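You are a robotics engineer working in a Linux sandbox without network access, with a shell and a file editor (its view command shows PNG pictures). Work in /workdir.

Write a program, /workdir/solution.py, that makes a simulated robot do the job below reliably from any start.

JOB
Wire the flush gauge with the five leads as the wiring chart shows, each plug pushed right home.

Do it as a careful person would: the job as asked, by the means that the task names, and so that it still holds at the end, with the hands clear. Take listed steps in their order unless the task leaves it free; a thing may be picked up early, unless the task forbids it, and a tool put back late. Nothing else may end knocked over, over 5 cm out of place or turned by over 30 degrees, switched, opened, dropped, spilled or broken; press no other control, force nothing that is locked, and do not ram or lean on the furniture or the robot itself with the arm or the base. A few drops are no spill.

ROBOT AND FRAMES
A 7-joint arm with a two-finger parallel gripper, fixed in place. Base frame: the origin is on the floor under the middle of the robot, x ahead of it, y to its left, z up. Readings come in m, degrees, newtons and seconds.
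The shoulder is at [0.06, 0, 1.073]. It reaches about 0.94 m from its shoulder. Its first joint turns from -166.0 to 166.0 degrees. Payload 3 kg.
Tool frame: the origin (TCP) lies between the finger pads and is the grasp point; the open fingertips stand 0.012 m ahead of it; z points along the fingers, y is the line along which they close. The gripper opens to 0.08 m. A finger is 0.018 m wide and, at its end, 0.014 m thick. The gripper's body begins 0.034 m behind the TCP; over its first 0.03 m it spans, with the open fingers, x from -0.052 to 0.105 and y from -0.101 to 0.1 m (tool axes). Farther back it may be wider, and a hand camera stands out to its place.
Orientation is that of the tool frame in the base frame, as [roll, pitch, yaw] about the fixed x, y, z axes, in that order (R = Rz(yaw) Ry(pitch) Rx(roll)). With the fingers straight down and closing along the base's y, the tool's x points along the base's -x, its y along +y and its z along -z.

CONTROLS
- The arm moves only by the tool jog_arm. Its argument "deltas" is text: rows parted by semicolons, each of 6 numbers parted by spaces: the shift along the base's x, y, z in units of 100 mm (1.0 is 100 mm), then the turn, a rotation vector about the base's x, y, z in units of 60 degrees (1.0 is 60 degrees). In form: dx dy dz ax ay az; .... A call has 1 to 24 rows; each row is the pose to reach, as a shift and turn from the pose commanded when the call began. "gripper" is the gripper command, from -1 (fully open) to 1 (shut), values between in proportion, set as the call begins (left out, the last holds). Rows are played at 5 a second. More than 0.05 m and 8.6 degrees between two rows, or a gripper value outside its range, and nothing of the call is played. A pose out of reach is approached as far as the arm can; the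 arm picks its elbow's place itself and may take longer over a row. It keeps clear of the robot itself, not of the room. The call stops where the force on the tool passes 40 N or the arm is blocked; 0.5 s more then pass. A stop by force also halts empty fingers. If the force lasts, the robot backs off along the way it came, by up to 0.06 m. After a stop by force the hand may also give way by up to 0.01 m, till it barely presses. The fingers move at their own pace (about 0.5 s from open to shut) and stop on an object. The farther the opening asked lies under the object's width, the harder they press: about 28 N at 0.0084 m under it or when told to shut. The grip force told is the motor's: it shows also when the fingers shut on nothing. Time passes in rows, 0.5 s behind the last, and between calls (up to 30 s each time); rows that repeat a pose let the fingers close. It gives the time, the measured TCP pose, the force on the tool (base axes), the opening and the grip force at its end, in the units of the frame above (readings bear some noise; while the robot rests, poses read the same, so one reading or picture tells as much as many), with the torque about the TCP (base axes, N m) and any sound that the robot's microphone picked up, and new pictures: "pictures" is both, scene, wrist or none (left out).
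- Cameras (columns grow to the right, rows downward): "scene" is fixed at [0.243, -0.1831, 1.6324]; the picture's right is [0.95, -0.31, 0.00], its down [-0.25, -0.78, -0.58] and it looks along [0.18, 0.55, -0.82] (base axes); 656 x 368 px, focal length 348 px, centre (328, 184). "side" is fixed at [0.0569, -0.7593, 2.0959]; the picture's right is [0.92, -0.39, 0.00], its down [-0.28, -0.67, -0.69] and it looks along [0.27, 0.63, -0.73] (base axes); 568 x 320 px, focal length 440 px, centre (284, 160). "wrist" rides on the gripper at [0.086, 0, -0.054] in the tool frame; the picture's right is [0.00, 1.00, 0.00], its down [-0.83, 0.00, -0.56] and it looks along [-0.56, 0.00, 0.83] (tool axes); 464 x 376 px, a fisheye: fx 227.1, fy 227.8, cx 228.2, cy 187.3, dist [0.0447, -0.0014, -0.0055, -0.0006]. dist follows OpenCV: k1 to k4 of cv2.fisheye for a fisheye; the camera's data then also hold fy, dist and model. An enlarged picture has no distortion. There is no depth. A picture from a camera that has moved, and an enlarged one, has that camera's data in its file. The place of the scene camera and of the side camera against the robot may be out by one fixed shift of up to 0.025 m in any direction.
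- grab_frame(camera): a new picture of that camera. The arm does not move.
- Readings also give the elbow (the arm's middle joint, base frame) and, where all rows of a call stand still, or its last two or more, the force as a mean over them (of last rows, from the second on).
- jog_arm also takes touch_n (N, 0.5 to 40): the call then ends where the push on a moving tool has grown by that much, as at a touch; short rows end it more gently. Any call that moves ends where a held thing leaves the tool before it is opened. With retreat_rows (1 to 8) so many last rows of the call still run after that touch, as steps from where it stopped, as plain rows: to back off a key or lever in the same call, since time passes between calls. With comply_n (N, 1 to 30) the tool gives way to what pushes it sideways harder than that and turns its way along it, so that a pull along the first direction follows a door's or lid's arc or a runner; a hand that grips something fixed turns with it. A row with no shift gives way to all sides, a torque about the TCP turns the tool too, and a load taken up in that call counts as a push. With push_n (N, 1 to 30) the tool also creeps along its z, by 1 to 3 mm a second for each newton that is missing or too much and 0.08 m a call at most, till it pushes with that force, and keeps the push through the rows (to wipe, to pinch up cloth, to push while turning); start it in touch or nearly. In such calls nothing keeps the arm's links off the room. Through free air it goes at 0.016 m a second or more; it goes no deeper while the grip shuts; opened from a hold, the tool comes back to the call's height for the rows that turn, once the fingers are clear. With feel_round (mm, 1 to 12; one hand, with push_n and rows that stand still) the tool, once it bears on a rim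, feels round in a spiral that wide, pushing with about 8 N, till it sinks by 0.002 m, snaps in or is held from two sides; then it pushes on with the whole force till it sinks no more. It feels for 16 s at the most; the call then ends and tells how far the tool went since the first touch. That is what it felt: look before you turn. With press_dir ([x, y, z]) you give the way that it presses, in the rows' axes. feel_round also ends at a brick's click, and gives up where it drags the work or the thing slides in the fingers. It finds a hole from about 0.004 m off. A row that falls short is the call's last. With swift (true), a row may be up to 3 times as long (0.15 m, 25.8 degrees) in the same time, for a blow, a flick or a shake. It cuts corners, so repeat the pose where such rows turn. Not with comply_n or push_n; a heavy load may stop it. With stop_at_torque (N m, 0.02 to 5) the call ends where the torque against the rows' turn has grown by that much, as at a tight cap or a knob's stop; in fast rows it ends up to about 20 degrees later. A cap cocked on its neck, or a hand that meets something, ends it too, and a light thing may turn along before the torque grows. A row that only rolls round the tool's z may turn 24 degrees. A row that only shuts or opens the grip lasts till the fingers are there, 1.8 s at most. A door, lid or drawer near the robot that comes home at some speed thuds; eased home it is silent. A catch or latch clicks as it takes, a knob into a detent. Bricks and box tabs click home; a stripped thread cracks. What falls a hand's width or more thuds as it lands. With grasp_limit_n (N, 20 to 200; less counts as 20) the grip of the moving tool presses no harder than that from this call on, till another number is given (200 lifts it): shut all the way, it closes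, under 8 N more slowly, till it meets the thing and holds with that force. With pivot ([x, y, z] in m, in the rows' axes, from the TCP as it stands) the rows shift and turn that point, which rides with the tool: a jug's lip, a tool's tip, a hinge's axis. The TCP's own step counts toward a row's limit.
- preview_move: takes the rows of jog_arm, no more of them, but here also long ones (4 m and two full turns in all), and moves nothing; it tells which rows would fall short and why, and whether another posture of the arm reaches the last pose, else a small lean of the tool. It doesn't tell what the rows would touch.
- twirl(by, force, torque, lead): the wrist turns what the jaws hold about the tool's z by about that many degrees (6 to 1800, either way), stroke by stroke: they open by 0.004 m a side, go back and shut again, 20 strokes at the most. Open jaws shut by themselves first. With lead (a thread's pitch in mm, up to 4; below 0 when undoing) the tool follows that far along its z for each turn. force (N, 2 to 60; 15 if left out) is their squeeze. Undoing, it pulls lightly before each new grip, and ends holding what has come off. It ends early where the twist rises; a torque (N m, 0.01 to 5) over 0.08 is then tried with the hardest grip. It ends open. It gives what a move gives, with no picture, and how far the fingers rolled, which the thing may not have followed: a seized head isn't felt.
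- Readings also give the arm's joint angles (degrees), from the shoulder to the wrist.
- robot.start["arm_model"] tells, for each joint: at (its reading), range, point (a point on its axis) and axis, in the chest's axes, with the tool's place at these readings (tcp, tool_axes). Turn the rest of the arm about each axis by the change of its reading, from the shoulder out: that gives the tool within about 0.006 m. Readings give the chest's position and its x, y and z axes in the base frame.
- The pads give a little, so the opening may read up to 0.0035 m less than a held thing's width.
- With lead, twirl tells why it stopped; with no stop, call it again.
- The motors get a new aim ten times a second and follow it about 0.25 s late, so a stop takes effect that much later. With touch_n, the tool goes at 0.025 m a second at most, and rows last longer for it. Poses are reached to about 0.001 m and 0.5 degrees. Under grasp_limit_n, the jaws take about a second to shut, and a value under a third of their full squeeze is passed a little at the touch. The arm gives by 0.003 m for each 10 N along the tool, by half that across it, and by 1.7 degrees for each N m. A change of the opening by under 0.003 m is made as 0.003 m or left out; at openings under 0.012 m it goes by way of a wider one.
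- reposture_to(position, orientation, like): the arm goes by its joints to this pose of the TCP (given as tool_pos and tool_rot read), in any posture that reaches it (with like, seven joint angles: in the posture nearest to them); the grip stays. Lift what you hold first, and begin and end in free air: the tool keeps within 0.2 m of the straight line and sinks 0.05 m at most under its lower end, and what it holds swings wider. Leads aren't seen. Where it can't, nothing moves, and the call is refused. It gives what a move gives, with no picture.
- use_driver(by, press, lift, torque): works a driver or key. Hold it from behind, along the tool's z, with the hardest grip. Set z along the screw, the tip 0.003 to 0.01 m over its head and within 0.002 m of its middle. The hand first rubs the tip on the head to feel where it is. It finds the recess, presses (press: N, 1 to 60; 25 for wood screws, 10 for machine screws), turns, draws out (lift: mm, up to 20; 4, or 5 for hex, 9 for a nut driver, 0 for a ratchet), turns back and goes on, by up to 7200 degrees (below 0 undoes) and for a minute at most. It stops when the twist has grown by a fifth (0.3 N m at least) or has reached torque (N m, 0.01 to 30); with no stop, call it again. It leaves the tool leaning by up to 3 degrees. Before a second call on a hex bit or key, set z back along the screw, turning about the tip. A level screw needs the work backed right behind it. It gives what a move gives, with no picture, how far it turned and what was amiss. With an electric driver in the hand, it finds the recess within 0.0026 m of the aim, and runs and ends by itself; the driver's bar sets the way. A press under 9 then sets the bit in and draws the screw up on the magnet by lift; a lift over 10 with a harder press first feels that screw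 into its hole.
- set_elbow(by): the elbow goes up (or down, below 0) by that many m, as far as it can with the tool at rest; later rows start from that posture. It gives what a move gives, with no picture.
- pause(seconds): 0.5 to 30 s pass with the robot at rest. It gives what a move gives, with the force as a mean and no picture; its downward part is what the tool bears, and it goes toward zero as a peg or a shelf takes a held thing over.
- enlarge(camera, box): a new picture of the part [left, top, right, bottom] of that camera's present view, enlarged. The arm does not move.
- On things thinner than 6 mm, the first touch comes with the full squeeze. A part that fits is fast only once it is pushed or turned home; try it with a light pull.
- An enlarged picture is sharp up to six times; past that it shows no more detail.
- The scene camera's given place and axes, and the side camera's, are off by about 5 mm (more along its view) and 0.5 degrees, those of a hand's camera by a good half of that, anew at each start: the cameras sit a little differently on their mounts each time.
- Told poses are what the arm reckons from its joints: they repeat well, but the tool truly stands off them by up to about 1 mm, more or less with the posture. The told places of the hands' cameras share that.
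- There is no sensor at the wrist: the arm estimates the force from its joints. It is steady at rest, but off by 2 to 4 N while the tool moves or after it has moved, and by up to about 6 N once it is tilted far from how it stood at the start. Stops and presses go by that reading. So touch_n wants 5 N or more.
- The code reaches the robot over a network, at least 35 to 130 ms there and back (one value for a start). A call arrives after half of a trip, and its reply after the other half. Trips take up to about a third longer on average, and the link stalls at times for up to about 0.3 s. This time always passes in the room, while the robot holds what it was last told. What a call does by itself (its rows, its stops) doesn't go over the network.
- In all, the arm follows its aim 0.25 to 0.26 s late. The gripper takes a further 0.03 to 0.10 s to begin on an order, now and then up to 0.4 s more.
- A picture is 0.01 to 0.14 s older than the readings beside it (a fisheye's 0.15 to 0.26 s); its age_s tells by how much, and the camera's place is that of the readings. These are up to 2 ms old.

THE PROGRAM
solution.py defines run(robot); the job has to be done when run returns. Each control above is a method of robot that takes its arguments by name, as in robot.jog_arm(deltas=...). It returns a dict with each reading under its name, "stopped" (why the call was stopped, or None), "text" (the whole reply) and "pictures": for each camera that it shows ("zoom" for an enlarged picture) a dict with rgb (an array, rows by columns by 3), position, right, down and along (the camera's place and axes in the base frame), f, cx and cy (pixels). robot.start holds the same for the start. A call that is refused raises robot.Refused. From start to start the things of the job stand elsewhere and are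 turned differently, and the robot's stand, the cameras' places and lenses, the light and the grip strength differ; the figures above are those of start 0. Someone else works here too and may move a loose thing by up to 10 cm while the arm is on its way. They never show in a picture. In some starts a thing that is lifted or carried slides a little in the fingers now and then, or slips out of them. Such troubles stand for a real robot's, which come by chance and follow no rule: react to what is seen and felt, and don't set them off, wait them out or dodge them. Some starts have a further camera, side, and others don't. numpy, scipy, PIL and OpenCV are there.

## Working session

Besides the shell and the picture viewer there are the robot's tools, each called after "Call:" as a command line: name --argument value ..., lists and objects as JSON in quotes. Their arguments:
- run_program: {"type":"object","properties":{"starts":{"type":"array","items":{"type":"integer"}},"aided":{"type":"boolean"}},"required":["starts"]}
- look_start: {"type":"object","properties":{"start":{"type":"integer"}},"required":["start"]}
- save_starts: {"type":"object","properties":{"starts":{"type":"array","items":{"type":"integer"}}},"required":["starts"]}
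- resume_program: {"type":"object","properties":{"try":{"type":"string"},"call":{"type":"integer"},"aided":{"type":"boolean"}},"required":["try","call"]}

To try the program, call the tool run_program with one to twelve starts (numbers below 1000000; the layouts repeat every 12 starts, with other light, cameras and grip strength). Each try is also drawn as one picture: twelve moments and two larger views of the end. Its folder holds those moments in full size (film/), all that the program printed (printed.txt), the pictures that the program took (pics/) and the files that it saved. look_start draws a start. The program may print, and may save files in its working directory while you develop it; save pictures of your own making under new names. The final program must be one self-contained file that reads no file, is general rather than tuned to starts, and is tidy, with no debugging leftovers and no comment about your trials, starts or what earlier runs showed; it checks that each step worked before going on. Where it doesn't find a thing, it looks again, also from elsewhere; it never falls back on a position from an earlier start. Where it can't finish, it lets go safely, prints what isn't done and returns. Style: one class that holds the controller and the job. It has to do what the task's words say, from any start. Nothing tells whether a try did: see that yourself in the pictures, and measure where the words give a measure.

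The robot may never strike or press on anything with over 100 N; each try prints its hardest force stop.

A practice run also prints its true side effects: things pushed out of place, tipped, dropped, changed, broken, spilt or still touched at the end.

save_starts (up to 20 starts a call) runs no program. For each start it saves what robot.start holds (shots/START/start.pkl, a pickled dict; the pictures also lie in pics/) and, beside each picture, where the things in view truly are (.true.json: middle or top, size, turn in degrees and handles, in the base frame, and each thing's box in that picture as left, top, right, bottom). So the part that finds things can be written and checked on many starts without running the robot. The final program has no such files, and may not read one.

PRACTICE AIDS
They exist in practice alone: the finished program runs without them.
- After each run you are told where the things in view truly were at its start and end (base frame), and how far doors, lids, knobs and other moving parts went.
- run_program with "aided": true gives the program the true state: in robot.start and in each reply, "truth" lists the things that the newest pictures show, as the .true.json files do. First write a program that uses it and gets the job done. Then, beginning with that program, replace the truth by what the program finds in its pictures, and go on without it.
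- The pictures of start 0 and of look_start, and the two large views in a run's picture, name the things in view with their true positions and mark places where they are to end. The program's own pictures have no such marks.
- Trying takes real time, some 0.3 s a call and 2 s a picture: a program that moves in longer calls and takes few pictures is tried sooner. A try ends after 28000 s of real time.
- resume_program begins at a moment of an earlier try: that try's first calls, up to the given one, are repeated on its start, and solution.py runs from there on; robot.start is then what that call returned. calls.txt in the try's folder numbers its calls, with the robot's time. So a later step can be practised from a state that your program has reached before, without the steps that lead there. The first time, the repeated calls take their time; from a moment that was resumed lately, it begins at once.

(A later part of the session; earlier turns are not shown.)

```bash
        own = self.cords[plug.colour] & ~self.footprint(plug, 0.035, 0.005)
        return SimpleNamespace(heights=self.heights([other for other in self.loose if other is not plug]),
                               other_leads=distances(morph(others, cv2.MORPH_OPEN, 2)),
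                               cords=distances(morph(others | own, cv2.MORPH_OPEN, 2)),
                               covered=(others & self.footprint(plug, 0.0, -0.003)).sum() > 12)

    def hand(self, pose, opening):
        """Points on the hand at a pose, in the gauge's frame."""
        return self.in_gauge(pose[0]) + hand_points(round(opening, 3)) @ (self.frame @ attitude(*pose[1:])).T

    def fits(self, pose, opening, heights):
        points = self.hand(pose, opening)
        return bool((points[:, 2] > heights[cells(points)]).all())

    def room(self, grasp, cords):
        """How far the fingertips of a grasp stay from cords."""
        points = self.hand(grasp.pose, grasp.opening)
        return cords[cells(points[points[:, 2] < points[:, 2].min() + 0.005])].min()

    def grasp_at(self, point, heading, lean, width, skew, tips):
        """A grasp on something of a width, askew to it, with the fingertips so high over the bench."""
        height = tips + 0.012 * np.cos(np.radians(lean)) + 0.009 * abs(np.sin(np.radians(lean)))
        position, angle = np.r_[point[:2], self.origin[2] + height], np.radians(skew)
        opening = (max(width, 0.009) + 0.009) / np.cos(angle) + 0.018 * abs(np.tan(angle))
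        return SimpleNamespace(pose=(position, self.unwound(position, heading + skew)[0], lean, 0.0), width=width,
                               opening=opening, socket=None, roll=0.0, cord=None)

    def body_grasp(self, plug, around, turn, skew, lean, back):
        """The cost of a grasp on a plug's body, some way back from its middle, and that grasp; None if it cannot be made."""
        where = plug.middle - back * ahead(plug.heading), plug.heading + turn, lean, 2.0 * plug.shape[1], skew
        grasp = self.grasp_at(*where, 0.002)
        strain = self.strain(grasp.pose)
        if strain > 1.0 or not self.fits(grasp.pose, grasp.opening, around.heights):
            return None
        room = self.room(grasp, around.cords)
        cost = 0.6 * strain ** 2 + 50.0 * max(0.006 - room, 0.0) + 0.3 * around.covered
        if room > 0.0015:
            return cost, grasp
        return cost + 0.5 + abs(lean) / 40.0 + 1.7 * around.covered, self.grasp_at(*where, CORD_WIDTH + 0.001)

    def lined_up(self, plug, pose, left, gap, roll):
        """The pose in which a hand that took a plug at a pose holds it square to a socket, with a gap to the face."""
        held = (plug.middle - pose[0]) @ attitude(*pose[1:]) * (1.0, 0.0, 1.0)
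        angles = self.facing, pose[2] - plug.pitch, roll
        return self.place(-gap - plug.shape[0], left, SOCKET_HEIGHT) - attitude(*angles) @ held, *angles

    def direct_grasps(self, plug, around):
        """The grasps with which a plug can go straight to a socket, with their costs."""
        mates = [self.in_gauge(other.middle)[1] for other in self.loose if other.colour == plug.colour]
        sockets = sorted(self.free_sockets(plug.colour), reverse=bool(self.in_gauge(plug.middle)[1] > np.mean(mates)))
        for lean, back in itertools.product((14.0, 7.0, 21.0, 30.0, 0.0), (0.003, 0.007, 0.0, 0.0105)):
            found = self.body_grasp(plug, around, 0.0, 0.0, lean, back)
            for left in sockets if found else ():
                cost, grasp = found
                homes = [self.lined_up(plug, grasp.pose, left, 0.0, roll)
                         for roll in ((0.0, 6.0, 12.0, -6.0, -12.0) if plug.shape == ROUND else (0.0,))]
                for extra, home in sorted(((self.strain(home) ** 2 + 0.01 * abs(home[3]), home) for home in homes),
                                          key=lambda entry: entry[0]):
                    if extra < 0.9 and self.fits(home, grasp.opening, around.heights):
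                        extra += 0.004 * abs(lean - 12.0) + 15.0 * abs(back - 0.003) + 0.4 * (left != sockets[0])
                        yield cost + extra, changed(grasp, socket=left, roll=home[3])
                        break

    def fetching_grasps(self, plug, around):
        """The grasps on a plug's body or cord with which it can be brought elsewhere, with their costs."""
        for turn, skew, lean, back in itertools.product((0.0, 180.0), (0.0, -15.0, 15.0, -30.0, 30.0),
                                                        (0.0, -14.0, 14.0, -26.0, 26.0), (0.0, -0.009, 0.009)):
            found = self.body_grasp(plug, around, turn, skew, lean, back)
            if found:
                yield found[0] + 1.0 + turn / 1000.0 + 0.015 * abs(skew) + 0.004 * abs(lean) + 10.0 * abs(back), found[1]
        points, shown = self.trace(plug)
        heights = self.heights(self.loose)
        for k in (k for k in range(4, len(points) - 2, 2) if shown[k - 2:k + 3].all()):
            heading, cord = bearing(points[k - 2] - points[k + 2]), np.r_[points[k::-2], [plug.middle]]
            for turn, skew, lean in itertools.product((0.0, 180.0), (0.0, -20.0, 20.0, -40.0, 40.0), (0.0, -18.0, 18.0)):
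                grasp = changed(self.grasp_at(points[k], heading + turn, lean, CORD_WIDTH, skew, 0.0), cord=cord)
                strain = self.strain(grasp.pose)
                if strain < 1.0 and self.fits(grasp.pose, grasp.opening, heights):
                    room = self.room(grasp, around.other_leads)
                    yield (1.5 + 6.0 * k * CORD_STEP + 0.6 * strain ** 2 + turn / 1000.0 + 0.01 * abs(skew) + 0.01 * abs(lean)
                           + 300.0 * max(0.005 - room, 0.0)), grasp

    def choices(self):
        """The plugs and grasps that can come next, best first. Plugs near the gauge go before its cords cover them."""
        choices = []
        for plug in self.loose:
            around, (depth, left, _) = self.surroundings(plug), self.in_gauge(plug.middle)
            failures = [pose for middle, pose in self.tried if np.linalg.norm(middle - plug.middle) < 0.02]
            grasps = list(self.direct_grasps(plug, around))
            awkward = min((cost for cost, _ in grasps), default=np.inf) > 0.9
            if awkward or len(failures) > 1:
                grasps += self.fetching_grasps(plug, around)
            rank = (10.0 * min(-depth, 0.12) - 4.0 * depth + 0.3 * left + 0.3 * len(self.free_sockets(plug.colour))
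                    + 0.4 * len(failures) + 0.7 * (awkward and depth < -0.13) - 2.0 * (plug.colour == self.laid and not awkward)
                    - 0.8 * min((cost for cost, _ in grasps), default=0.0))
            for cost, grasp in grasps:
                cost += 0.6 * sum(np.linalg.norm(pose[0] - grasp.pose[0]) < 0.02 and abs(pose[1] - grasp.pose[1]) < 45.0
                                  for pose in failures)
                choices.append((rank + cost, plug, grasp))
        return [choice[1:] for choice in sorted(choices, key=lambda choice: choice[0])]

    def resting_pose(self, plug, around, cord):
        """The pose at which to let go, so that the plug that is held, or drawn by a cord, comes to lie clear."""
        shifts = plane_grid(np.zeros(3), *self.frame[:2], 0.25, 0.25, 0.01).reshape(-1, 3)
        if cord is None:
            turns, shifts = np.repeat((0.0, -30.0, 30.0, -60.0, 60.0), len(shifts)), np.tile(shifts, (5, 1))
            middles, headings, rest = plug.middle + shifts, plug.heading + turns, CORD_LENGTH
        else:
            links = dragged(cord, shifts)
            turns, middles, headings = np.zeros(len(shifts)), links[-1], bearing(links[-1] - links[-2])
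            rest = CORD_LENGTH - 2.0 * CORD_STEP * len(cord)
        depths, lefts, _ = self.in_gauge(middles).T
        clear = np.min([around.other_leads[cells(self.in_gauge(middles + along * ahead(headings)))]
                        for along in (-0.025, 0.0, 0.02)], 0)
        costs = (2.0 * np.linalg.norm(shifts, axis=1) + 0.003 * abs(turns) + 50.0 * (0.035 - clear).clip(0.0)
                 + 25.0 * (depths + 0.15).clip(0.0) + 40.0 * (0.07 - BENCH_DEPTH - depths).clip(0.0)
                 + 40.0 * (abs(lefts) - 0.5).clip(0.0) + 30.0 * (0.04 - np.linalg.norm(middles - plug.middle, axis=1)).clip(0.0)
                 + 12.0 * (abs(np.linalg.norm((middles - self.shoulder)[:, :2], axis=1) - 0.56) - 0.19).clip(0.0)
                 + 2.0 * (cord is None) * (-shifts @ ahead(plug.heading)).clip(0.0))
        for left in set(self.wiring[plug.colour]) & set(self.plugged):
            anchor = self.place(-0.05, left, SOCKET_HEIGHT) - self.position
            costs += 200.0 * (np.linalg.norm(shifts - anchor, axis=1) - max(0.8 * rest, np.linalg.norm(anchor) - 0.01)).clip(0.0)
        level = self.grasp_at(self.position, self.heading, self.lean, self.width, 0.0, 0.002).pose[0]
        poses = [(k, (level + shifts[k], self.heading + turns[k], self.lean, 0.0)) for k in np.argsort(costs)[:400]]
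        poses = [(k, pose) for k, pose in poses if self.strain(pose) < 0.9 and abs(self.unwound(*pose[:2])[0] - pose[1]) < 1.0
                 and self.fits(pose, self.width + 0.01, around.heights)]
        if not poses:
            raise RuntimeError('there is no place for the %s plug' % plug.colour)
        good = (pose for k, pose in poses[:100]
                if any(self.direct_grasps(changed(plug, middle=middles[k], heading=headings[k], pitch=0.0), around)))
        return next(good, poses[0][1])

E
cat > src/50_job.py <<'E'
    # ------------------------------------------------------------------ handling

    def carry(self, goal, lowest):
        """Takes what is held up, across and down to a pose, no higher than it takes to clear the gauge."""
        heights = self.heights()
        for height in np.arange(lowest, CLEAR_HEIGHT, 0.02):
            start, end = (raised(pose, max(height - self.in_gauge(pose[0])[2], 0.0)) for pose in (self.pose(), goal))
            across = [self.kept_off(pose) for pose in between(start, end, 0.025)]
            if all(self.fits(raised(pose, -0.012), self.width + 0.01, heights) for pose in across):
                break
        if not self.follow(between(self.pose(), start, 0.015) + [start] + across + [end] + between(end, goal, 0.015)):
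            raise RuntimeError('what was held did not get to its place')

    def lower(self, pose):
        """Comes straight down to a pose. Where it meets something it stops and lets off the pressure."""
        free = all(self.move(raised(pose, rise), step, touch_n=7.0) for rise, step in ((0.008, 0.005), (0.0, 0.002)))
        low = self.position[2]
        if not free or low > pose[0][2] + 0.0006:
            for _ in range(8):
                self.nudge(0.0006 * UP, 1)
                if self.position[2] > low + 0.0003:
                    break

    def let_go(self):
        """Opens the fingers a little and raises the hand."""
        self.grip(min(self.width + 0.009, 0.08))
        self.move_by(0.05 * UP, 0.012)

    def approach(self, grasp):
        """Brings the open hand over a grasp; tells whether the arm can make it."""
        if not self.fly(raised(grasp.pose, CLEAR_HEIGHT - self.in_gauge(grasp.pose[0])[2])):
            return False
        way = self.robot.preview_move(deltas=self.rows(between(self.pose(), grasp.pose, 0.03)))
        return 'would fall short' not in way['text'] and self.move(raised(grasp.pose, 0.05), gripper=1.0 - grasp.opening / 0.04)

    def aim(self, plug, grasp):
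        """Looks at a plug from over its grasp; returns both as they are now."""
        seen = self.sight(plug)
        if seen.score < 0.5:
            if sum(np.linalg.norm(middle - plug.middle) < 0.008 for middle, _ in self.tried) < 2:
                raise RuntimeError('the %s plug is no longer where it was' % plug.colour)
            seen = plug
        position, heading, lean, roll = grasp.pose
        shift = (seen.middle - plug.middle) * (1.0, 1.0, 0.0)
        return seen, changed(grasp, pose=(position + shift, heading + seen.heading - plug.heading, lean, roll))

    def take(self, grasp):
        """Comes down to a grasp and shuts the fingers; for a cord it feels for the bench first."""
        self.move(raised(grasp.pose, 0.03))
        self.lower(grasp.pose if grasp.cord is None else raised(grasp.pose, -0.0015))
        if self.position[2] - grasp.pose[0][2] > 0.005:
            raise RuntimeError('something is in the way of the fingers')
        self.grip(0.0)

    def holds(self, width):
        """Tells whether the fingers press on something of a width."""
        return self.reply['gripper_force'] > 10.0 and -0.0025 < self.width - width < 0.001

    def topple(self, grasp):
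        """Tips a flat plug that stands on its edge over with one finger, to each side in turn."""
        position, heading, lean, _ = grasp.pose
        start = self.grasp_at(position, heading, lean, 0.0, 0.0, 2.0 * FLAT[2]).pose
        heights = self.heights()
        for _ in range(2):
            self.topple_side = -self.topple_side
            end = position * (1.0, 1.0, 0.0) + start[0] * UP + self.topple_side * (grasp.opening / 2 + 0.006) * ahead(heading + 90.0), *start[1:]
            if self.fits(end, grasp.opening, heights):
                self.grip(grasp.opening)
                self.lower(start)
                self.move(end, 0.003, touch_n=8.0)
                break
        self.move_by(0.05 * UP, 0.012)

    def lay(self, plug, around, cord=None):
        """Lays the plug that is held, or drawn by a cord, in a clear place."""
        pose = self.resting_pose(plug, around, cord)
        self.carry(raised(pose, 0.02), 0.06 if cord is None else 0.035)
        self.lower(pose)
        self.let_go()

    def push_home(self):
        """Presses the held plug into the socket before it; tells whether it snapped in."""
        self.nudge(0.0 * UP, 5, push_n=20.0, feel_round=5.0, press_dir=self.frame[0].tolist())
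        if not self.heard('snap'):
            self.move_by(0.012 * self.frame[0], 0.002, touch_n=24.0)
        return self.heard('snap')

    def plug_in(self, plug, grasp):
        """Carries the plug just taken to its socket and pushes it home."""
        taken = self.pose()
        before, near = (self.lined_up(plug, taken, grasp.socket, gap, grasp.roll) for gap in (0.04, PIN + 0.004))
        self.carry(raised(before, 0.015), 0.085)
        self.move(before, 0.01)
        if not self.holds(grasp.width):
            raise RuntimeError('the %s plug slipped' % plug.colour)
        self.move(near, 0.005, touch_n=8.0)
        if not self.push_home():
            self.move(before, 0.005)
            raise RuntimeError('the %s plug did not go home' % plug.colour)
        self.plugged[grasp.socket] = plug.colour
        self.let_go()

    def put_away(self, plug, around):
        """Ends a step that failed: what is still carried is laid on the bench, and the hand comes clear."""
        if self.width > 0.002 and self.reply['gripper_force'] > 10.0 and self.in_gauge(self.position)[2] > 0.03:
            try:
                return self.lay(changed(plug, middle=np.r_[self.position[:2], plug.middle[2]], heading=self.heading), around)
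            except RuntimeError:
                self.lower(self.grasp_at(self.position, self.heading, self.lean, 0.0, 0.0, 0.002).pose)
        return self.let_go()

    def handle(self, plug, grasp):
        """Does the step that a grasp is for, from over that grasp."""
        around = self.surroundings(plug)
        try:
            if grasp.cord is None:
                plug, grasp = self.aim(plug, grasp)
            if plug.shape == ON_EDGE and grasp.socket is not None:
                return self.topple(grasp)
            self.take(grasp)
            on_edge = plug.colour == 'black' and grasp.cord is None and self.holds(2.0 * ON_EDGE[1])
            if not on_edge and not self.holds(grasp.width):
                raise RuntimeError('the fingers did not close on the %s lead' % plug.colour)
            if grasp.socket is None:
                return self.lay(plug, around, grasp.cord)
            return self.topple(grasp) if on_edge else self.plug_in(plug, grasp)
        except RuntimeError as trouble:
            print('Trying again:', trouble)
            return self.put_away(plug, around)

    # ------------------------------------------------------------------ the job

    def work(self):
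        self.find_gauge()
        self.wiring = self.read_chart(self.read_labels(self.survey_gauge()))
        misses = 0
        for _ in range(60):
            self.in_doubt |= len(self.plugged) == len(SOCKETS)
            self.scan((0.0, 0.14, -0.14)[misses % 3])
            if len(self.plugged) == len(SOCKETS) and not self.in_doubt:
                return
            for plug, grasp in self.choices()[:12]:
                self.tried.append((plug.middle, grasp.pose))
                if self.approach(grasp):
                    count = len(self.plugged)
                    self.handle(plug, grasp)
                    misses, self.laid = 0, plug.colour if len(self.plugged) == count else None
                    break
            else:
                misses += 1
                if misses > 4:
                    raise RuntimeError('no plug that is left can be found and taken')
        raise RuntimeError('too many steps failed')

E
cat > src/60_run.py <<'E'
    def run(self):
        try:
            self.work()
        except (RuntimeError, self.robot.Refused) as trouble:
            print('Stopped:', trouble)
            self.let_go()
        for colour in (*CHROMA, 'black'):
            count = list(self.plugged.values()).count(colour)
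            if count < 2:
                print('Not done: the %s lead has %d of its 2 plugs in.' % (colour, count))


def run(robot):
    GaugeWirer(robot).run()
E
cat > dv.py <<'E'
from replay import *; from grid import grid
import re
COL={'red':(0,0,255),'yellow':(0,220,255),'green':(0,170,0),'blue':(255,80,0),'black':(40,40,40)}
def xy(m,w,p): return tuple(int(x) for x in m.cells(w.in_gauge(p))[::-1])
def draw_map(m,w,grasp=None,photo=False,traces=True,rest=None):
    g=w.map_grid(); im=np.full(g.shape,225,np.uint8); im[w.heights()>0]=170
    if photo:
        lefts=w.in_gauge(g[0])[:,1]; st=np.array([w.in_gauge(v.origin)[1] for v in w.views]); k=abs(lefts[:,None]-st).argmin(1)
        for j,v in enumerate(w.views):
            if (k==j).any(): im[:,k==j]=np.nan_to_num(m.rectify(v,g[:,k==j]))[...,::-1].clip(0,255)
    else:
        for c,mask in w.cords.items(): im[mask]=COL[c]
    for p in w.loose:
        a,b=[xy(m,w,p.middle+s*m.ahead(p.heading)) for s in (0,0.04)]
        cv2.arrowedLine(im,a,b,(255,0,255),1); cv2.circle(im,a,3,(255,255,255),1)
        if traces:
            pts,on=w.trace(p)
            for q in pts[on][::2]: cv2.circle(im,xy(m,w,q),1,(255,255,255),-1)
    for pose,col in ((grasp and grasp.pose,(255,255,0)),(rest,(0,128,255))):
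        if pose is not None:
            pts=w.hand(pose,grasp.opening); im[m.cells(pts[pts[:,2]<0.075])]=col
    return im[60:480,100:1300].copy()
def truth_plugs(rep):
    return [(t['name'].split()[0],np.array(t['centre']),(t['yaw']+270)%360-180,t['tilt']) for t in rep.get('truth',[]) if 'plug' in t['name']]
def state(m,run):
    R=Replay(run); w=m.GaugeWirer(R); import os
    l=[l for f in ('log.txt','printed.txt') if os.path.exists(f'/workdir/runs/{run}/{f}') for l in open(f'/workdir/runs/{run}/{f}') if l.startswith('STATE')][0]
    v=[float(x) for x in re.findall(r'-?\d+\.?\d*(?:e-?\d+)?',l)]
    w.set_frame(np.array(v[:3])-[0,0,0.045],v[3]); w.camera_error=np.array(v[4:10])
    w.wiring={'red': (0.32, 0.05), 'yellow': (0.21, 0.1), 'green': (-0.21, -0.05), 'blue': (-0.3, 0.0), 'black': (-0.1, -0.4)}
    return R,w
def scan_calls(R,start):
    """the four map zooms from call start on"""
    out=[]
    for i in range(start,len(R.calls)):
        n,kw,_=R.calls[i]
        if n=='enlarge' and kw['box'][2]-kw['box'][0]>200: out.append(i)
        if len(out)==4: return out
def offline_scan(m,R,w,idx,offset=0.0):
    it=iter(idx); w.views=[]
    def pose_at(i):
        while 'tool_pos' not in R.calls[i][2]: i-=1
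        w.note(R.calls[i][2])
    pose_at(idx[0])
    def zoom(*a):
        i=next(it); pose_at(i); v=w.as_view(R.rep(i)['pictures']['zoom']); w.views.append(v); return v
    w.move=w.fly=lambda *a,**k: True; w.settle=lambda *a: None; w.zoom=zoom; w.in_doubt=False
    w.scan(offset)
def fg(w,g): return '<%s h%.0f l%.0f o%.0f %s>'%((w.in_gauge(g.pose[0])*1000).round(),g.pose[1],g.pose[2],g.opening*1000,'cord %d'%len(g.cord) if g.cord is not None else 'fetch' if g.socket is None else '->%s r%.0f'%(g.socket,g.roll))
E
cat > t_plan.py <<'E'
from dv import *
import time,sys
m=src(); ims=[]
for run in sys.argv[1:]:
    R,w=state(m,run); t=time.process_time()
    offline_scan(m,R,w,scan_calls(R,24)); t1=time.process_time()
    ch=w.choices(); t2=time.process_time()
    print(run,len(w.loose),'cpu %.1f %.1f'%(t1-t,t2-t1))
    seen=[]
    for p,g in ch:
        if not any(p is q for q in seen):
            seen.append(p); s=''
            if g.socket is None:
                w.position,w.heading,w.lean,w.roll=g.pose; w.width=g.width; t=time.process_time()
                rest=w.resting_pose(p,w.surroundings(p),g.cord); s='rest %s h%.0f cpu %.1f'%((w.in_gauge(rest[0])*1000).round(),rest[1],time.process_time()-t)
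            else: rest=None
            if len(seen)==1: ims.append(draw_map(m,w,g,rest=rest))
            if g.socket is None or g.roll or g.pose[2] not in (7,14): print('  ',len(seen),p.colour,(w.in_gauge(p.middle)[:2]*1000).round(),fg(w,g),s)
    for p in w.loose:
        if not any(p is q for q in seen): print('   NO GRASP',p.colour,(w.in_gauge(p.middle)[:2]*1000).round())
grid(ims[:4],1,'v/a.png',0.8)
E
python3 t_plan.py 015_start12 015_start14 015_start22 015_start18 015_start16 015_start17 015_start20 015_start23 016_start13 016_start15 016_start21
```

```text
015_start12 10 cpu 3.8 3.9
   1 blue [ -44. -412.] <[ -59. -314.   12.] h-35 l0 o39 cord 9> rest [-229. -154.   14.] h-35 cpu 0.2
   2 green [-18. 151.] <[ -51. -153.   14.] h25 l18 o39 cord 30> rest [ -81. -393.   16.] h25 cpu 0.4
   3 black [-23. 259.] <[-68. -45.  14.] h29 l18 o39 cord 30> rest [-318.  195.   16.] h29 cpu 0.3
   5 green [-104. -411.] <[-104. -402.   17.] h-75 l26 o29 fetch> rest [-154. -482.   17.] h-75 cpu 0.1
   8 black [-131. -326.] <[-131. -326.   17.] h75 l0 o28 fetch> rest [-151. -256.   14.] h105 cpu 0.2
   9 yellow [-227. -261.] <[-227. -261.   17.] h90 l-26 o23 fetch> rest [-157. -231.   17.] h120 cpu 0.2
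   10 red [-309. -339.] <[-294. -142.   14.] h81 l-18 o18 cord 19> rest [-204.   98.   16.] h81 cpu 0.2
015_start14 8 cpu 2.9 4.4
   1 blue [-30. 312.] <[-33. 253.  12.] h100 l0 o26 cord 5> rest [-213.  273.   14.] h100 cpu 0.2
   2 black [ -25. -430.] <[ -68. -208.   14.] h-34 l18 o39 cord 22> rest [-318.   42.   16.] h-34 cpu 0.3
   3 green [ -93. -378.] <[ -93. -378.   16.] h-65 l14 o29 fetch> rest [-153. -388.   16.] h-65 cpu 0.2
   4 black [-106.  138.] <[-106.  138.   16.] h100 l-14 o28 fetch> rest [-206.  118.   16.] h100 cpu 0.2
   5 yellow [-245. -359.] <[-245. -356.   17.] h-90 l30 o23 ->0.1 r0> 
   6 red [-285.  423.] <[-285.  420.   16.] h90 l21 o23 ->0.05 r0> 
   7 red [-288. -159.] <[-288. -159.   17.] h90 l-26 o23 fetch> rest [-188. -219.   17.] h90 cpu 0.3
   NO GRASP blue [ -62. -283.]
015_start22 9 cpu 3.0 2.4
   2 yellow [ -29. -120.] <[-106.  154.   12.] h121 l0 o18 cord 29> rest [-356.  404.   14.] h121 cpu 0.2
   3 green [-73. 146.] <[-110.   54.   12.] h70 l0 o18 cord 9> rest [-240.    4.   14.] h70 cpu 0.1
   5 yellow [-182.  423.] <[-182.  420.   17.] h90 l30 o23 ->0.21 r0> 
   6 red [-296.  351.] <[-296.  348.   17.] h90 l30 o23 ->0.32 r6> 
   7 red [-308. -244.] <[-309. -115.   14.] h87 l-18 o18 cord 12> rest [-189.   55.   16.] h87 cpu 0.1
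   NO GRASP black [-17. 366.]
   NO GRASP black [ -30. -228.]
015_start18 9 cpu 1.9 2.5
   1 blue [-31. 330.] <[-31. 271.  12.] h85 l0 o18 cord 5> rest [-201.  341.   14.] h85 cpu 0.1
   2 black [ -86. -373.] <[ -86. -382.   16.] h-60 l14 o42 fetch> rest [-156. -382.   16.] h-60 cpu 0.1
   3 black [-99. 219.] <[-99. 219.  17.] h100 l-26 o28 fetch> rest [-149.  319.   17.] h100 cpu 0.1
   7 yellow [-267. -309.] <[-267. -309.   17.] h-80 l-26 o29 fetch> rest [-167. -319.   17.] h-80 cpu 0.1
   8 red [-296. -142.] <[-296. -142.   17.] h75 l-26 o23 fetch> rest [-166. -222.   17.] h75 cpu 0.2
   NO GRASP blue [ -32. -267.]
015_start16 9 cpu 2.3 2.8
   1 black [-41. 358.] <[-45. 270.  12.] h89 l0 o18 cord 8> rest [-275.  450.   14.] h89 cpu 0.2
   2 yellow [ -54. -158.] <[-69. -70.  14.] h-30 l18 o39 cord 8> rest [-319.   70.   16.] h-30 cpu 0.1
   4 blue [-159. -304.] <[-159. -301.   16.] h-90 l21 o23 ->-0.3 r0> 
   5 yellow [-156.  424.] <[-155.  421.   16.] h100 l21 o23 ->0.21 r0> 
   7 blue [-151.  292.] <[-151.  281.   17.] h90 l0 o23 ->0.0 r0> 
   9 green [-169.  150.] <[-170.  140.   17.] h85 l0 o23 ->-0.21 r0> 
015_start17 5 cpu 2.2 0.5
   1 blue [-94. 244.] <[-92. 253.  14.] h95 l0 o29 fetch> rest [-172.  253.   14.] h95 cpu 0.1
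   3 yellow [-207.  422.] <[-207.  419.   17.] h90 l30 o23 ->0.1 r0> 
   NO GRASP green [-39. 131.]Traceback (most recent call last):
  File "/workdir/t_plan.py", line 6, in <module>
    offline_scan(m,R,w,scan_calls(R,24)); t1=time.process_time()
    ~~~~~~~~~~~~^^^^^^^^^^^^^^^^^^^^^^^^
  File "/workdir/dv.py", line 40, in offline_scan
    it=iter(idx); w.views=[]
TypeError: 'NoneType' object is not iterable
```

```bash
cd /workdir; ls -la . src; wc -l src/*.py; cat src/00_head.py
```

```text
.:
total 118312
drwxr-xr-x  9 agent agent      4096 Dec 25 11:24 .
drwxr-xr-x 22 root  root       4096 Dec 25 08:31 ..
-rw-r--r--  1 agent agent      2060 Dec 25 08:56 ba.pkl
-rw-r--r--  1 agent agent      1663 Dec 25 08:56 ba.py
-rw-r--r--  1 agent agent      2280 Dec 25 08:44 base.py
-rw-r--r--  1 agent agent      2272 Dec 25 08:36 cam.py
-rw-r--r--  1 agent agent      1129 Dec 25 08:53 coarse.py
-rw-r--r--  1 agent agent       112 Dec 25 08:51 data.py
-rw-r--r--  1 agent agent      1339 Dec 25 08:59 dev_rec.py
-rw-r--r--  1 agent agent      2841 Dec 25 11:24 dv.py
-rw-r--r--  1 agent agent      3221 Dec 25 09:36 exp.py
-rw-r--r--  1 agent agent      1641 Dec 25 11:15 exp2.py
-rw-r--r--  1 agent agent       891 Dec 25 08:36 grid.py
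-rw-r--r--  1 agent agent      1310 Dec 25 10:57 lg.py
-rw-r--r--  1 agent agent       938 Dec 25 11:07 mkset.py
-rw-r--r--  1 agent agent       831 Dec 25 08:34 mont.py
drwxr-xr-x  3 agent agent      4096 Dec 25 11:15 old
drwxr-xr-x  2 agent agent      4096 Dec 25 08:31 pics
-rw-r--r--  1 agent agent      1012 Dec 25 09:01 replay.py
drwxr-xr-x 44 agent agent      4096 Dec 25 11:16 runs
-rw-r--r--  1 agent agent 120926047 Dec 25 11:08 set16.pkl
drwxr-xr-x 14 agent agent      4096 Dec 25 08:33 shots
-rw-r--r--  1 agent agent       479 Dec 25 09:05 showtruth.py
-rw-r--r--  1 agent agent      1661 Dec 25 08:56 sock.py
-rw-r--r--  1 agent agent     53688 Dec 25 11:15 solution.py
drwxr-xr-x  2 agent agent      4096 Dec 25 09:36 src
drwxr-xr-x  3 agent agent      4096 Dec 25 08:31 start0
-rw-r--r--  1 agent agent      1064 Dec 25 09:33 t_blk.py
-rw-r--r--  1 agent agent      1056 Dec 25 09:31 t_c20.py
-rw-r--r--  1 agent agent      1559 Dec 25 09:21 t_chart.py
-rw-r--r--  1 agent agent       676 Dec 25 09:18 t_chart0.py
-rw-r--r--  1 agent agent      3835 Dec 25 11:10 t_edge.py
-rw-r--r--  1 agent agent      1686 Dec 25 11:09 t_edge2.py
-rw-r--r--  1 agent agent       915 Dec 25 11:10 t_edge3.py
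-rw-r--r--  1 agent agent       750 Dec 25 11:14 t_edge4.py
-rw-r--r--  1 agent agent       788 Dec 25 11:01 t_lay.py
-rw-r--r--  1 agent agent       758 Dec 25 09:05 t_over.py
-rw-r--r--  1 agent agent      1089 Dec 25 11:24 t_plan.py
-rw-r--r--  1 agent agent       821 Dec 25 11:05 t_prof.py
-rw-r--r--  1 agent agent       886 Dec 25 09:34 t_scan.py
-rw-r--r--  1 agent agent       627 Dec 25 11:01 t_slide.py
-rw-r--r--  1 agent agent       358 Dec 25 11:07 t_v.py
drwxr-xr-x  2 agent agent      4096 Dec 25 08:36 v

src:
total 80
drwxr-xr-x 2 agent agent  4096 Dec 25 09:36 .
drwxr-xr-x 9 agent agent  4096 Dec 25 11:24 ..
-rw-r--r-- 1 agent agent 15159 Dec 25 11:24 00_head.py
-rw-r--r-- 1 agent agent  7415 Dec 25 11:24 10_motion.py
-rw-r--r-- 1 agent agent  5638 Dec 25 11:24 20_gauge.py
-rw-r--r-- 1 agent agent  4296 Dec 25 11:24 25_chart.py
-rw-r--r-- 1 agent agent  7078 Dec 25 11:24 30_bench.py
-rw-r--r-- 1 agent agent 11128 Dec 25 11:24 40_plan.py
-rw-r--r-- 1 agent agent  7839 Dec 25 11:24 50_job.py
-rw-r--r-- 1 agent agent   450 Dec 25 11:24 60_run.py
  302 src/00_head.py
  143 src/10_motion.py
   94 src/20_gauge.py
   72 src/25_chart.py
  111 src/30_bench.py
  159 src/40_plan.py
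  154 src/50_job.py
   14 src/60_run.py
 1049 total
"""Wires the flush gauge as its wiring chart shows.

The hand camera surveys the gauge, reads the chart and maps the leads. One plug after the other is then taken from
above and pushed home until it snaps. A plug that cannot be taken as it lies is first brought to a clear place.

A pose is (position, heading, lean, roll): the fingers point down, lean along the heading and roll about it.
"""
import functools
import itertools
from types import SimpleNamespace

import cv2
import numpy as np
from scipy import ndimage, signal
from scipy.optimize import least_squares, linear_sum_assignment
from scipy.spatial.transform import Rotation

UP = np.array([0.0, 0.0, 1.0])

# The hand camera's nominal place and axes (right, down, along) in the tool frame.
CAMERA_PLACE = np.array([0.086, 0.0, -0.054])
CAMERA_AXES = np.array([[0.0, 1.0, 0.0], [-0.82696, 0.0, -0.56227], [-0.56227, 0.0, 0.82696]])

# The arm: from the TCP back to the flange and aside to the wrist, and how near and far from the shoulder these get.
HAND_LENGTH, WRIST_OFFSET = 0.207, 0.088
NEAREST_FLANGE, FARTHEST_WRIST = 0.31, 0.71

# Boxes are (low corner, high corner). These are the hand's, behind its fingers, in the tool frame.
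HAND_BOXES = [((-0.019, -0.102, -0.066), (0.019, 0.102, -0.037)), ((-0.027, -0.102, -0.11), (0.027, 0.102, -0.066)),
              ((-0.054, -0.017, -0.086), (-0.019, 0.017, -0.046)), ((0.019, -0.016, -0.09), (0.101, 0.016, -0.052)),
              ((0.101, -0.016, -0.09), (0.114, 0.016, -0.064)), ((-0.055, -0.055, -0.16), (0.055, 0.055, -0.11))]

# The gauge's frame is (depth behind the sockets' faces, left of the amplifier's middle, height over the bench).
SOCKETS = {0.32: 'probe', 0.21: 'probe', 0.10: 'channel', 0.05: 'channel', 0.0: 'channel', -0.05: 'channel',
           -0.10: 'data', -0.21: 'probe', -0.30: 'probe', -0.40: 'readout'}
PROBES = [left for left, kind in SOCKETS.items() if kind == 'probe']
SOCKET_HEIGHT = 0.045
GAUGE_BOXES = [((0.0, -0.13, 0.0), (0.135, 0.13, 0.092)), ((0.0, -0.444, 0.0), (0.1, -0.356, 0.145)),
               ((-0.023, -0.412, 0.0), (0.0, -0.388, 0.006)), ((0.018, -0.35, 0.0), (0.1, 0.37, 0.007)),
               ((0.105, -0.37, 0.0), (0.3, 0.39, 0.13)),
               *[((0.0, left - 0.016, 0.0), (0.105, left + 0.016, 0.078)) for left in PROBES]]
# The labels of the round sockets: rise over the socket, half the side of the field, heights of a character.
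LABELS = {'probe': (0.021, 0.0105, (0.009, 0.020)), 'channel': (0.029, 0.015, (0.012, 0.027))}
CHART_DEPTH, CHART_HEIGHT, CHART_LEAN = 0.30, 0.22, np.radians(18.0)
BENCH_LEVEL, BENCH_DEPTH = 0.74, 0.335
CLEAR_HEIGHT = 0.22

# The map of the bench: the depth and left of its first cell, its rows and columns, and the size of a cell.
MAP_CORNER, MAP_SHAPE, MAP_STEP = np.array([0.12, 0.7]), (521, 1401), 0.001

# A plug's body as half its length, width and height. The black plug is flat, and may stand on its edge.
ROUND, FLAT, ON_EDGE = (0.0162, 0.0072, 0.0072), (0.0153, 0.0093, 0.0066), (0.0153, 0.0066, 0.0093)
PIN, RELIEF = 0.010, 0.013
CORD_LENGTH, CORD_WIDTH, CORD_STEP = 0.53, 0.004, 0.005

# The leads' colours as log(R/G), log(B/G) against the bench.
CHROMA = {'red': (1.1, -0.15), 'yellow': (0.22, -1.15), 'green': (-0.7, -0.6), 'blue': (-0.38, 0.52)}


def changed(record, **fields):
    return SimpleNamespace(**{**vars(record), **fields})


def unit(vector):
    return vector / (np.linalg.norm(vector, axis=-1, keepdims=True) + 1e-12)


def ahead(heading):
    """The level direction of a heading in degrees."""
    angle = np.radians(heading)
    return np.stack([np.cos(angle), np.sin(angle), 0.0 * angle], -1)


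def bearing(vector):
    """The heading of a direction."""
    return np.degrees(np.arctan2(vector[..., 1], vector[..., 0]))


def wrap(angle):
    return (angle + 180.0) % 360.0 - 180.0


@functools.lru_cache(4096)
def attitude(heading, lean, roll):
    """The tool's axes at a pose, as columns; the camera is behind the fingers."""
    return Rotation.from_euler('ZXY', [heading, roll, -lean], degrees=True).as_matrix() @ np.diag([-1.0, 1.0, -1.0])


def raised(pose, rise):
    return pose[0] + rise * UP, *pose[1:]


def between(start, end, step):
    """Evenly spaced poses from behind start up to end."""
    turn = np.subtract(end[1:], start[1:])
    count = int(max(np.linalg.norm(end[0] - start[0]) / step, np.linalg.norm(turn) / 7.5)) + 1
    return [(start[0] + (end[0] - start[0]) * k / count, *(start[1:] + turn * k / count)) for k in range(1, count + 1)]


def viewpoint(point, distance, *angles):
    """The pose from which the hand camera looks straight at a point."""
    return point - attitude(*angles) @ (CAMERA_AXES[2] * distance + CAMERA_PLACE), *angles


def finger_boxes(inner, outer):
    """The fingers in the tool frame, with their pads anywhere between two openings."""
    return [((-half, min(sides), back), (half, max(sides), front))
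            for half, thickness, back, front in ((0.009, 0.014, -0.009, 0.012), (0.0105, 0.026, -0.037, -0.009))
            for sides in np.outer((1, -1), (inner / 2, outer / 2 + thickness))]


@functools.cache
def hand_points(opening):
    """Points on the hand and on the room that its fingers sweep, in the tool frame."""
    points = []
    for boxes, spacing in ((finger_boxes(0.0, opening), 0.005), (HAND_BOXES, 0.012)):
        for low, high in np.array(boxes):
            lines = [np.linspace(a, b, int((b - a) / spacing) + 2) for a, b in zip(low, high)]
            grid = np.stack(np.meshgrid(*lines), -1).reshape(-1, 3)
            points.append(grid[(grid == high)[:, 2] | ((grid == low) | (grid == high))[:, :2].all(1)])
    return np.concatenate(points)


def rays_meet(origin, points, boxes, margin):
    """Which of the rays from an origin through points meet one of the boxes."""
    inverse = np.moveaxis(1.0 / (points - origin + 1e-12), -1, 0).copy()
    met = np.zeros(points.shape[:-1], bool)
    for low, high in np.array(boxes):
        first, second = (inverse * (corner - origin)[:, None, None] for corner in (low - margin, high + margin))
        met |= np.minimum(first, second).max(0).clip(0.0) < np.maximum(first, second).min(0)
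    return met


def project(view, points):
    """Pixel indices (column, row) of points in a view."""
    local = (np.asarray(points) - view.origin) @ view.axes.T
    if view.dist is None:
        scale = 1.0 / np.maximum(local[..., 2], 1e-6)
    else:
        radius = np.hypot(local[..., 0], local[..., 1]) + 1e-12
        angle = np.minimum(np.arctan2(radius, local[..., 2]), 1.5)
        scale = angle * np.polyval(np.r_[view.dist[::-1], 1.0], angle ** 2) / radius
    return local[..., :2] * scale[..., None] * view.focal + view.centre


def sample(image, pixels):
    """Image values at a table of sub-pixel places; NaN outside the image."""
    return cv2.remap(image, pixels.astype(np.float32), None, cv2.INTER_LINEAR, borderValue=(np.nan,) * 4)


def plane_grid(centre, right, down, half_width, half_height, step):
    """A raster of points on a plane, rows by columns by 3."""
    columns, rows = (np.arange(-round(h / step), round(h / step) + 1) * step for h in (half_width, half_height))
    return centre + columns[None, :, None] * right + rows[:, None, None] * down


def rectify(view, grid):
    return sample(view.rgb, project(view, grid))


def morph(mask, operation, size):
    return cv2.morphologyEx(mask.astype(np.uint8), operation, cv2.getStructuringElement(cv2.MORPH_ELLIPSE, (size, size))) > 0


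def blobs(mask, least):
    """The connected parts of a mask that have at least so many pixels, largest first."""
    count, labels, stats, _ = cv2.connectedComponentsWithStats(mask.astype(np.uint8))
    order = sorted(range(1, count), key=lambda k: -stats[k, cv2.CC_STAT_AREA])
    return [labels == k for k in order if stats[k, cv2.CC_STAT_AREA] >= least]


def distances(mask):
    """How far each cell of the map is from a mask."""
    return cv2.distanceTransform((~mask).astype(np.uint8), cv2.DIST_L2, 5) * MAP_STEP


def cells(points):
    """The rows and columns on the map of points in the gauge's frame."""
    index = ((MAP_CORNER - points[..., :2]) / MAP_STEP).round().clip(0, np.array(MAP_SHAPE) - 1).astype(int)
    return index[..., 0], index[..., 1]


def chroma(rgb, reference):
    """Log colour ratios and log brightness against a reference colour."""
    ratio = np.log((rgb + 4.0) / (reference + 4.0))
    return ratio[..., ::2] - ratio[..., 1:2], ratio.max(-1)


def likeness(tint, colour):
    """How much of a lead's colour there is in each pixel: about 1 on the lead, 0 on grey or other colours."""
    target = np.array(CHROMA[colour])
    along, across = tint @ target / (target @ target), tint @ [-target[1], target[0]] / (target @ target)
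    return np.nan_to_num(along - 1.5 * np.maximum(abs(across) - 0.35 * along, 0.0))


def likenesses(rgb, background):
    """The likeness of each pixel to each of the five leads."""
    tint, brightness = chroma(rgb, background)
    grey = np.clip(2.5 - 5.0 * np.linalg.norm(tint - (0.1, -0.1), axis=-1), 0.0, 1.0)
    return {**{colour: likeness(tint, colour) for colour in CHROMA}, 'black': grey * (1.0 - np.exp(brightness))}


def character(grey, heights, rank):
    """The dark mark of a fitting height that ranks first, cut out and normalised; None if there is none."""
    ink = 1.0 - np.nan_to_num(grey / np.nanpercentile(grey, 80), nan=1.0)
    _, _, stats, middles = cv2.connectedComponentsWithStats((ink > 0.5 * np.percentile(ink, 98)).astype(np.uint8))
    marks = [k for k, (_, y, width, height, _) in enumerate(stats) if k and heights[0] < height < heights[1]
             and 0.3 * height < width < 1.3 * height and y > 0 and y + height < len(grey)]
    if not marks:
        return None
    x, y, width, height, _ = stats[min(marks, key=lambda k: rank(middles[k]))]
    cut = cv2.resize(ink[y:y + height, x:x + width].astype(np.float32), (16, 20), interpolation=cv2.INTER_AREA)
    cut = cv2.GaussianBlur(cut, (0, 0), 0.8).ravel()
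    return unit(cut - cut.mean())


def new_plug(colour, middle, heading):
    return SimpleNamespace(colour=colour, shape=FLAT if colour == 'black' else ROUND, middle=middle, heading=heading, pitch=0.0)


def plug_axes(heading, pitch):
    """The axes of a plug, or of several, as columns: along the pin, to its left, up."""
    return Rotation.from_euler('ZY', np.stack([heading, -pitch], -1), degrees=True).as_matrix()


@functools.cache
def plug_templates(shape):
    """A plug on the map, turned in steps of 5 degrees: body and cord count for it, their border against it."""
    forward, left = np.mgrid[42:-43:-1, 42:-43:-1] * MAP_STEP
    x, y, _ = ahead(np.arange(0.0, 360.0, 5.0)).T[..., None, None]
    along, across = forward * x + left * y, abs(left * x - forward * y)
    outside = np.maximum(abs(along) - shape[0] - 0.001, across - shape[1])
    tail = (along < 0.0) & (along > -0.04) & (across < np.interp(-along, (shape[0], 0.03), (0.0045, 0.0025)))
    inside = (outside < 0.0) | tail
    return ((inside - 0.5 * ((outside < 0.004) & ~inside)) / inside.sum((1, 2), keepdims=True)).astype(np.float32)


def match_plug(mask, blob, shape):
    """How well a plug covers a blob on the map at best, on which cell, and at which angle."""
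    row, column = (int(index.mean()) for index in np.nonzero(blob))
    patch = np.pad(mask, 60)[None, row:row + 121, column:column + 121].astype(np.float32)
    scores = signal.fftconvolve(patch, plug_templates(shape)[:, ::-1, ::-1], 'valid', axes=(1, 2))
    turn, down, right = np.unravel_index(scores.argmax(), scores.shape)
    return scores.max(), tuple(np.clip((row + down - 18, column + right - 18), 0, np.array(mask.shape) - 1)), 5.0 * turn


def outline(plug, view):
    """Points on the outline of a plug's body and strain relief in a view, in the plug's axes, and its normals there."""
    circle = ahead(np.arange(0.0, 360.0, 15.0))[:, ::-1]
    ring = np.sign(circle) * abs(circle) ** (1.0 if plug.shape == ROUND else 0.2) * plug.shape
    end, relief = np.outer((plug.shape[0], RELIEF), (1.0, 0.0, 0.0))
    parts = np.r_[ring + end, ring - end], np.r_[circle * 0.0044 - end, circle * 0.003 - end - relief]
    pixels = [project(view, plug.middle + part @ plug_axes(plug.heading, plug.pitch).T).astype(np.float32) for part in parts]
    hulls = [cv2.convexHull(part, returnPoints=False)[:, 0] for part in pixels]
    points, normals = [], []
    for own, other in ((0, 1), (1, 0)):
        loop = np.r_[hulls[own], hulls[own][0]]
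        sides = np.diff(pixels[own][loop], axis=0)
        lengths = np.r_[0.0, np.linalg.norm(sides, axis=1).cumsum()]
        for place in np.interp(np.arange(0.0, lengths[-1], 6.0), lengths, np.arange(len(loop))):
            side, share = int(place), place % 1.0
            pixel = pixels[own][loop[side]] + share * sides[side]
            if cv2.pointPolygonTest(pixels[other][hulls[other]], pixel.tolist(), False) < 0:
                points.append((1.0 - share, share) @ parts[own][loop[side:side + 2]])
                normals.append(unit(sides[side])[::-1] * (1.0, -1.0))
    return np.array(points).reshape(-1, 3), np.array(normals).reshape(-1, 2)


def fit_plug(plug, view, spans):
    """The plug whose outline best meets the edges in a view, within spans: along, left (mm), heading, pitch (degrees)."""
    down, right = np.gradient(cv2.GaussianBlur(np.log(view.rgb + 6.0), (0, 0), 1.2), axis=(0, 1))
    edges = np.stack([(right * right).sum(2), (right * down).sum(2), (down * down).sum(2)], -1)
    strength = np.sqrt(edges[..., :1] + edges[..., 2:])
    edges /= strength * (strength + 0.03) + 1e-9
    for scale, count, blur in ((1.0, 17, 3.0), (0.3, 9, 1.5), (0.1, 7, 0.5)):
        points, normals = outline(plug, view)
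        if not len(points):
            return changed(plug, score=0.0)
        x, y = normals.T
        steps = np.array(list(itertools.product(*[np.linspace(-span, span, count) if span else [0.0] for span in spans]))) * scale
        middles = plug.middle + 0.001 * steps[:, :2] @ ahead(plug.heading + np.array([0.0, 90.0]))
        turns = plug_axes(plug.heading + steps[:, 2], plug.pitch + steps[:, 3])
        met = sample(cv2.GaussianBlur(edges, (0, 0), blur), project(view, middles[:, None] + points @ turns.transpose(0, 2, 1)))
        scores = (np.nan_to_num(met) * np.c_[x * x - y * y / 2, 3.0 * x * y, y * y - x * x / 2]).sum(2).mean(1)
        best = scores.argmax()
        plug = changed(plug, middle=middles[best], heading=plug.heading + steps[best, 2], pitch=plug.pitch + steps[best, 3],
                       score=scores[best])
    return plug


def dragged(chain, shifts):
    """Where the links of a limp chain come to lie when its first link is drawn by each of the shifts."""
    lengths = np.linalg.norm(np.diff(chain, axis=0), axis=1)
    links = np.repeat(chain[:, None], len(shifts), 1)
    for share in np.linspace(0.0, 1.0, 16):
        links[0] = chain[0] + share * shifts
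        for k, length in enumerate(lengths):
            link = links[k + 1] - links[k]
            links[k + 1] = links[k] + unit(link) * np.linalg.norm(link, axis=1, keepdims=True).clip(0.9 * length, length)
    return links
```

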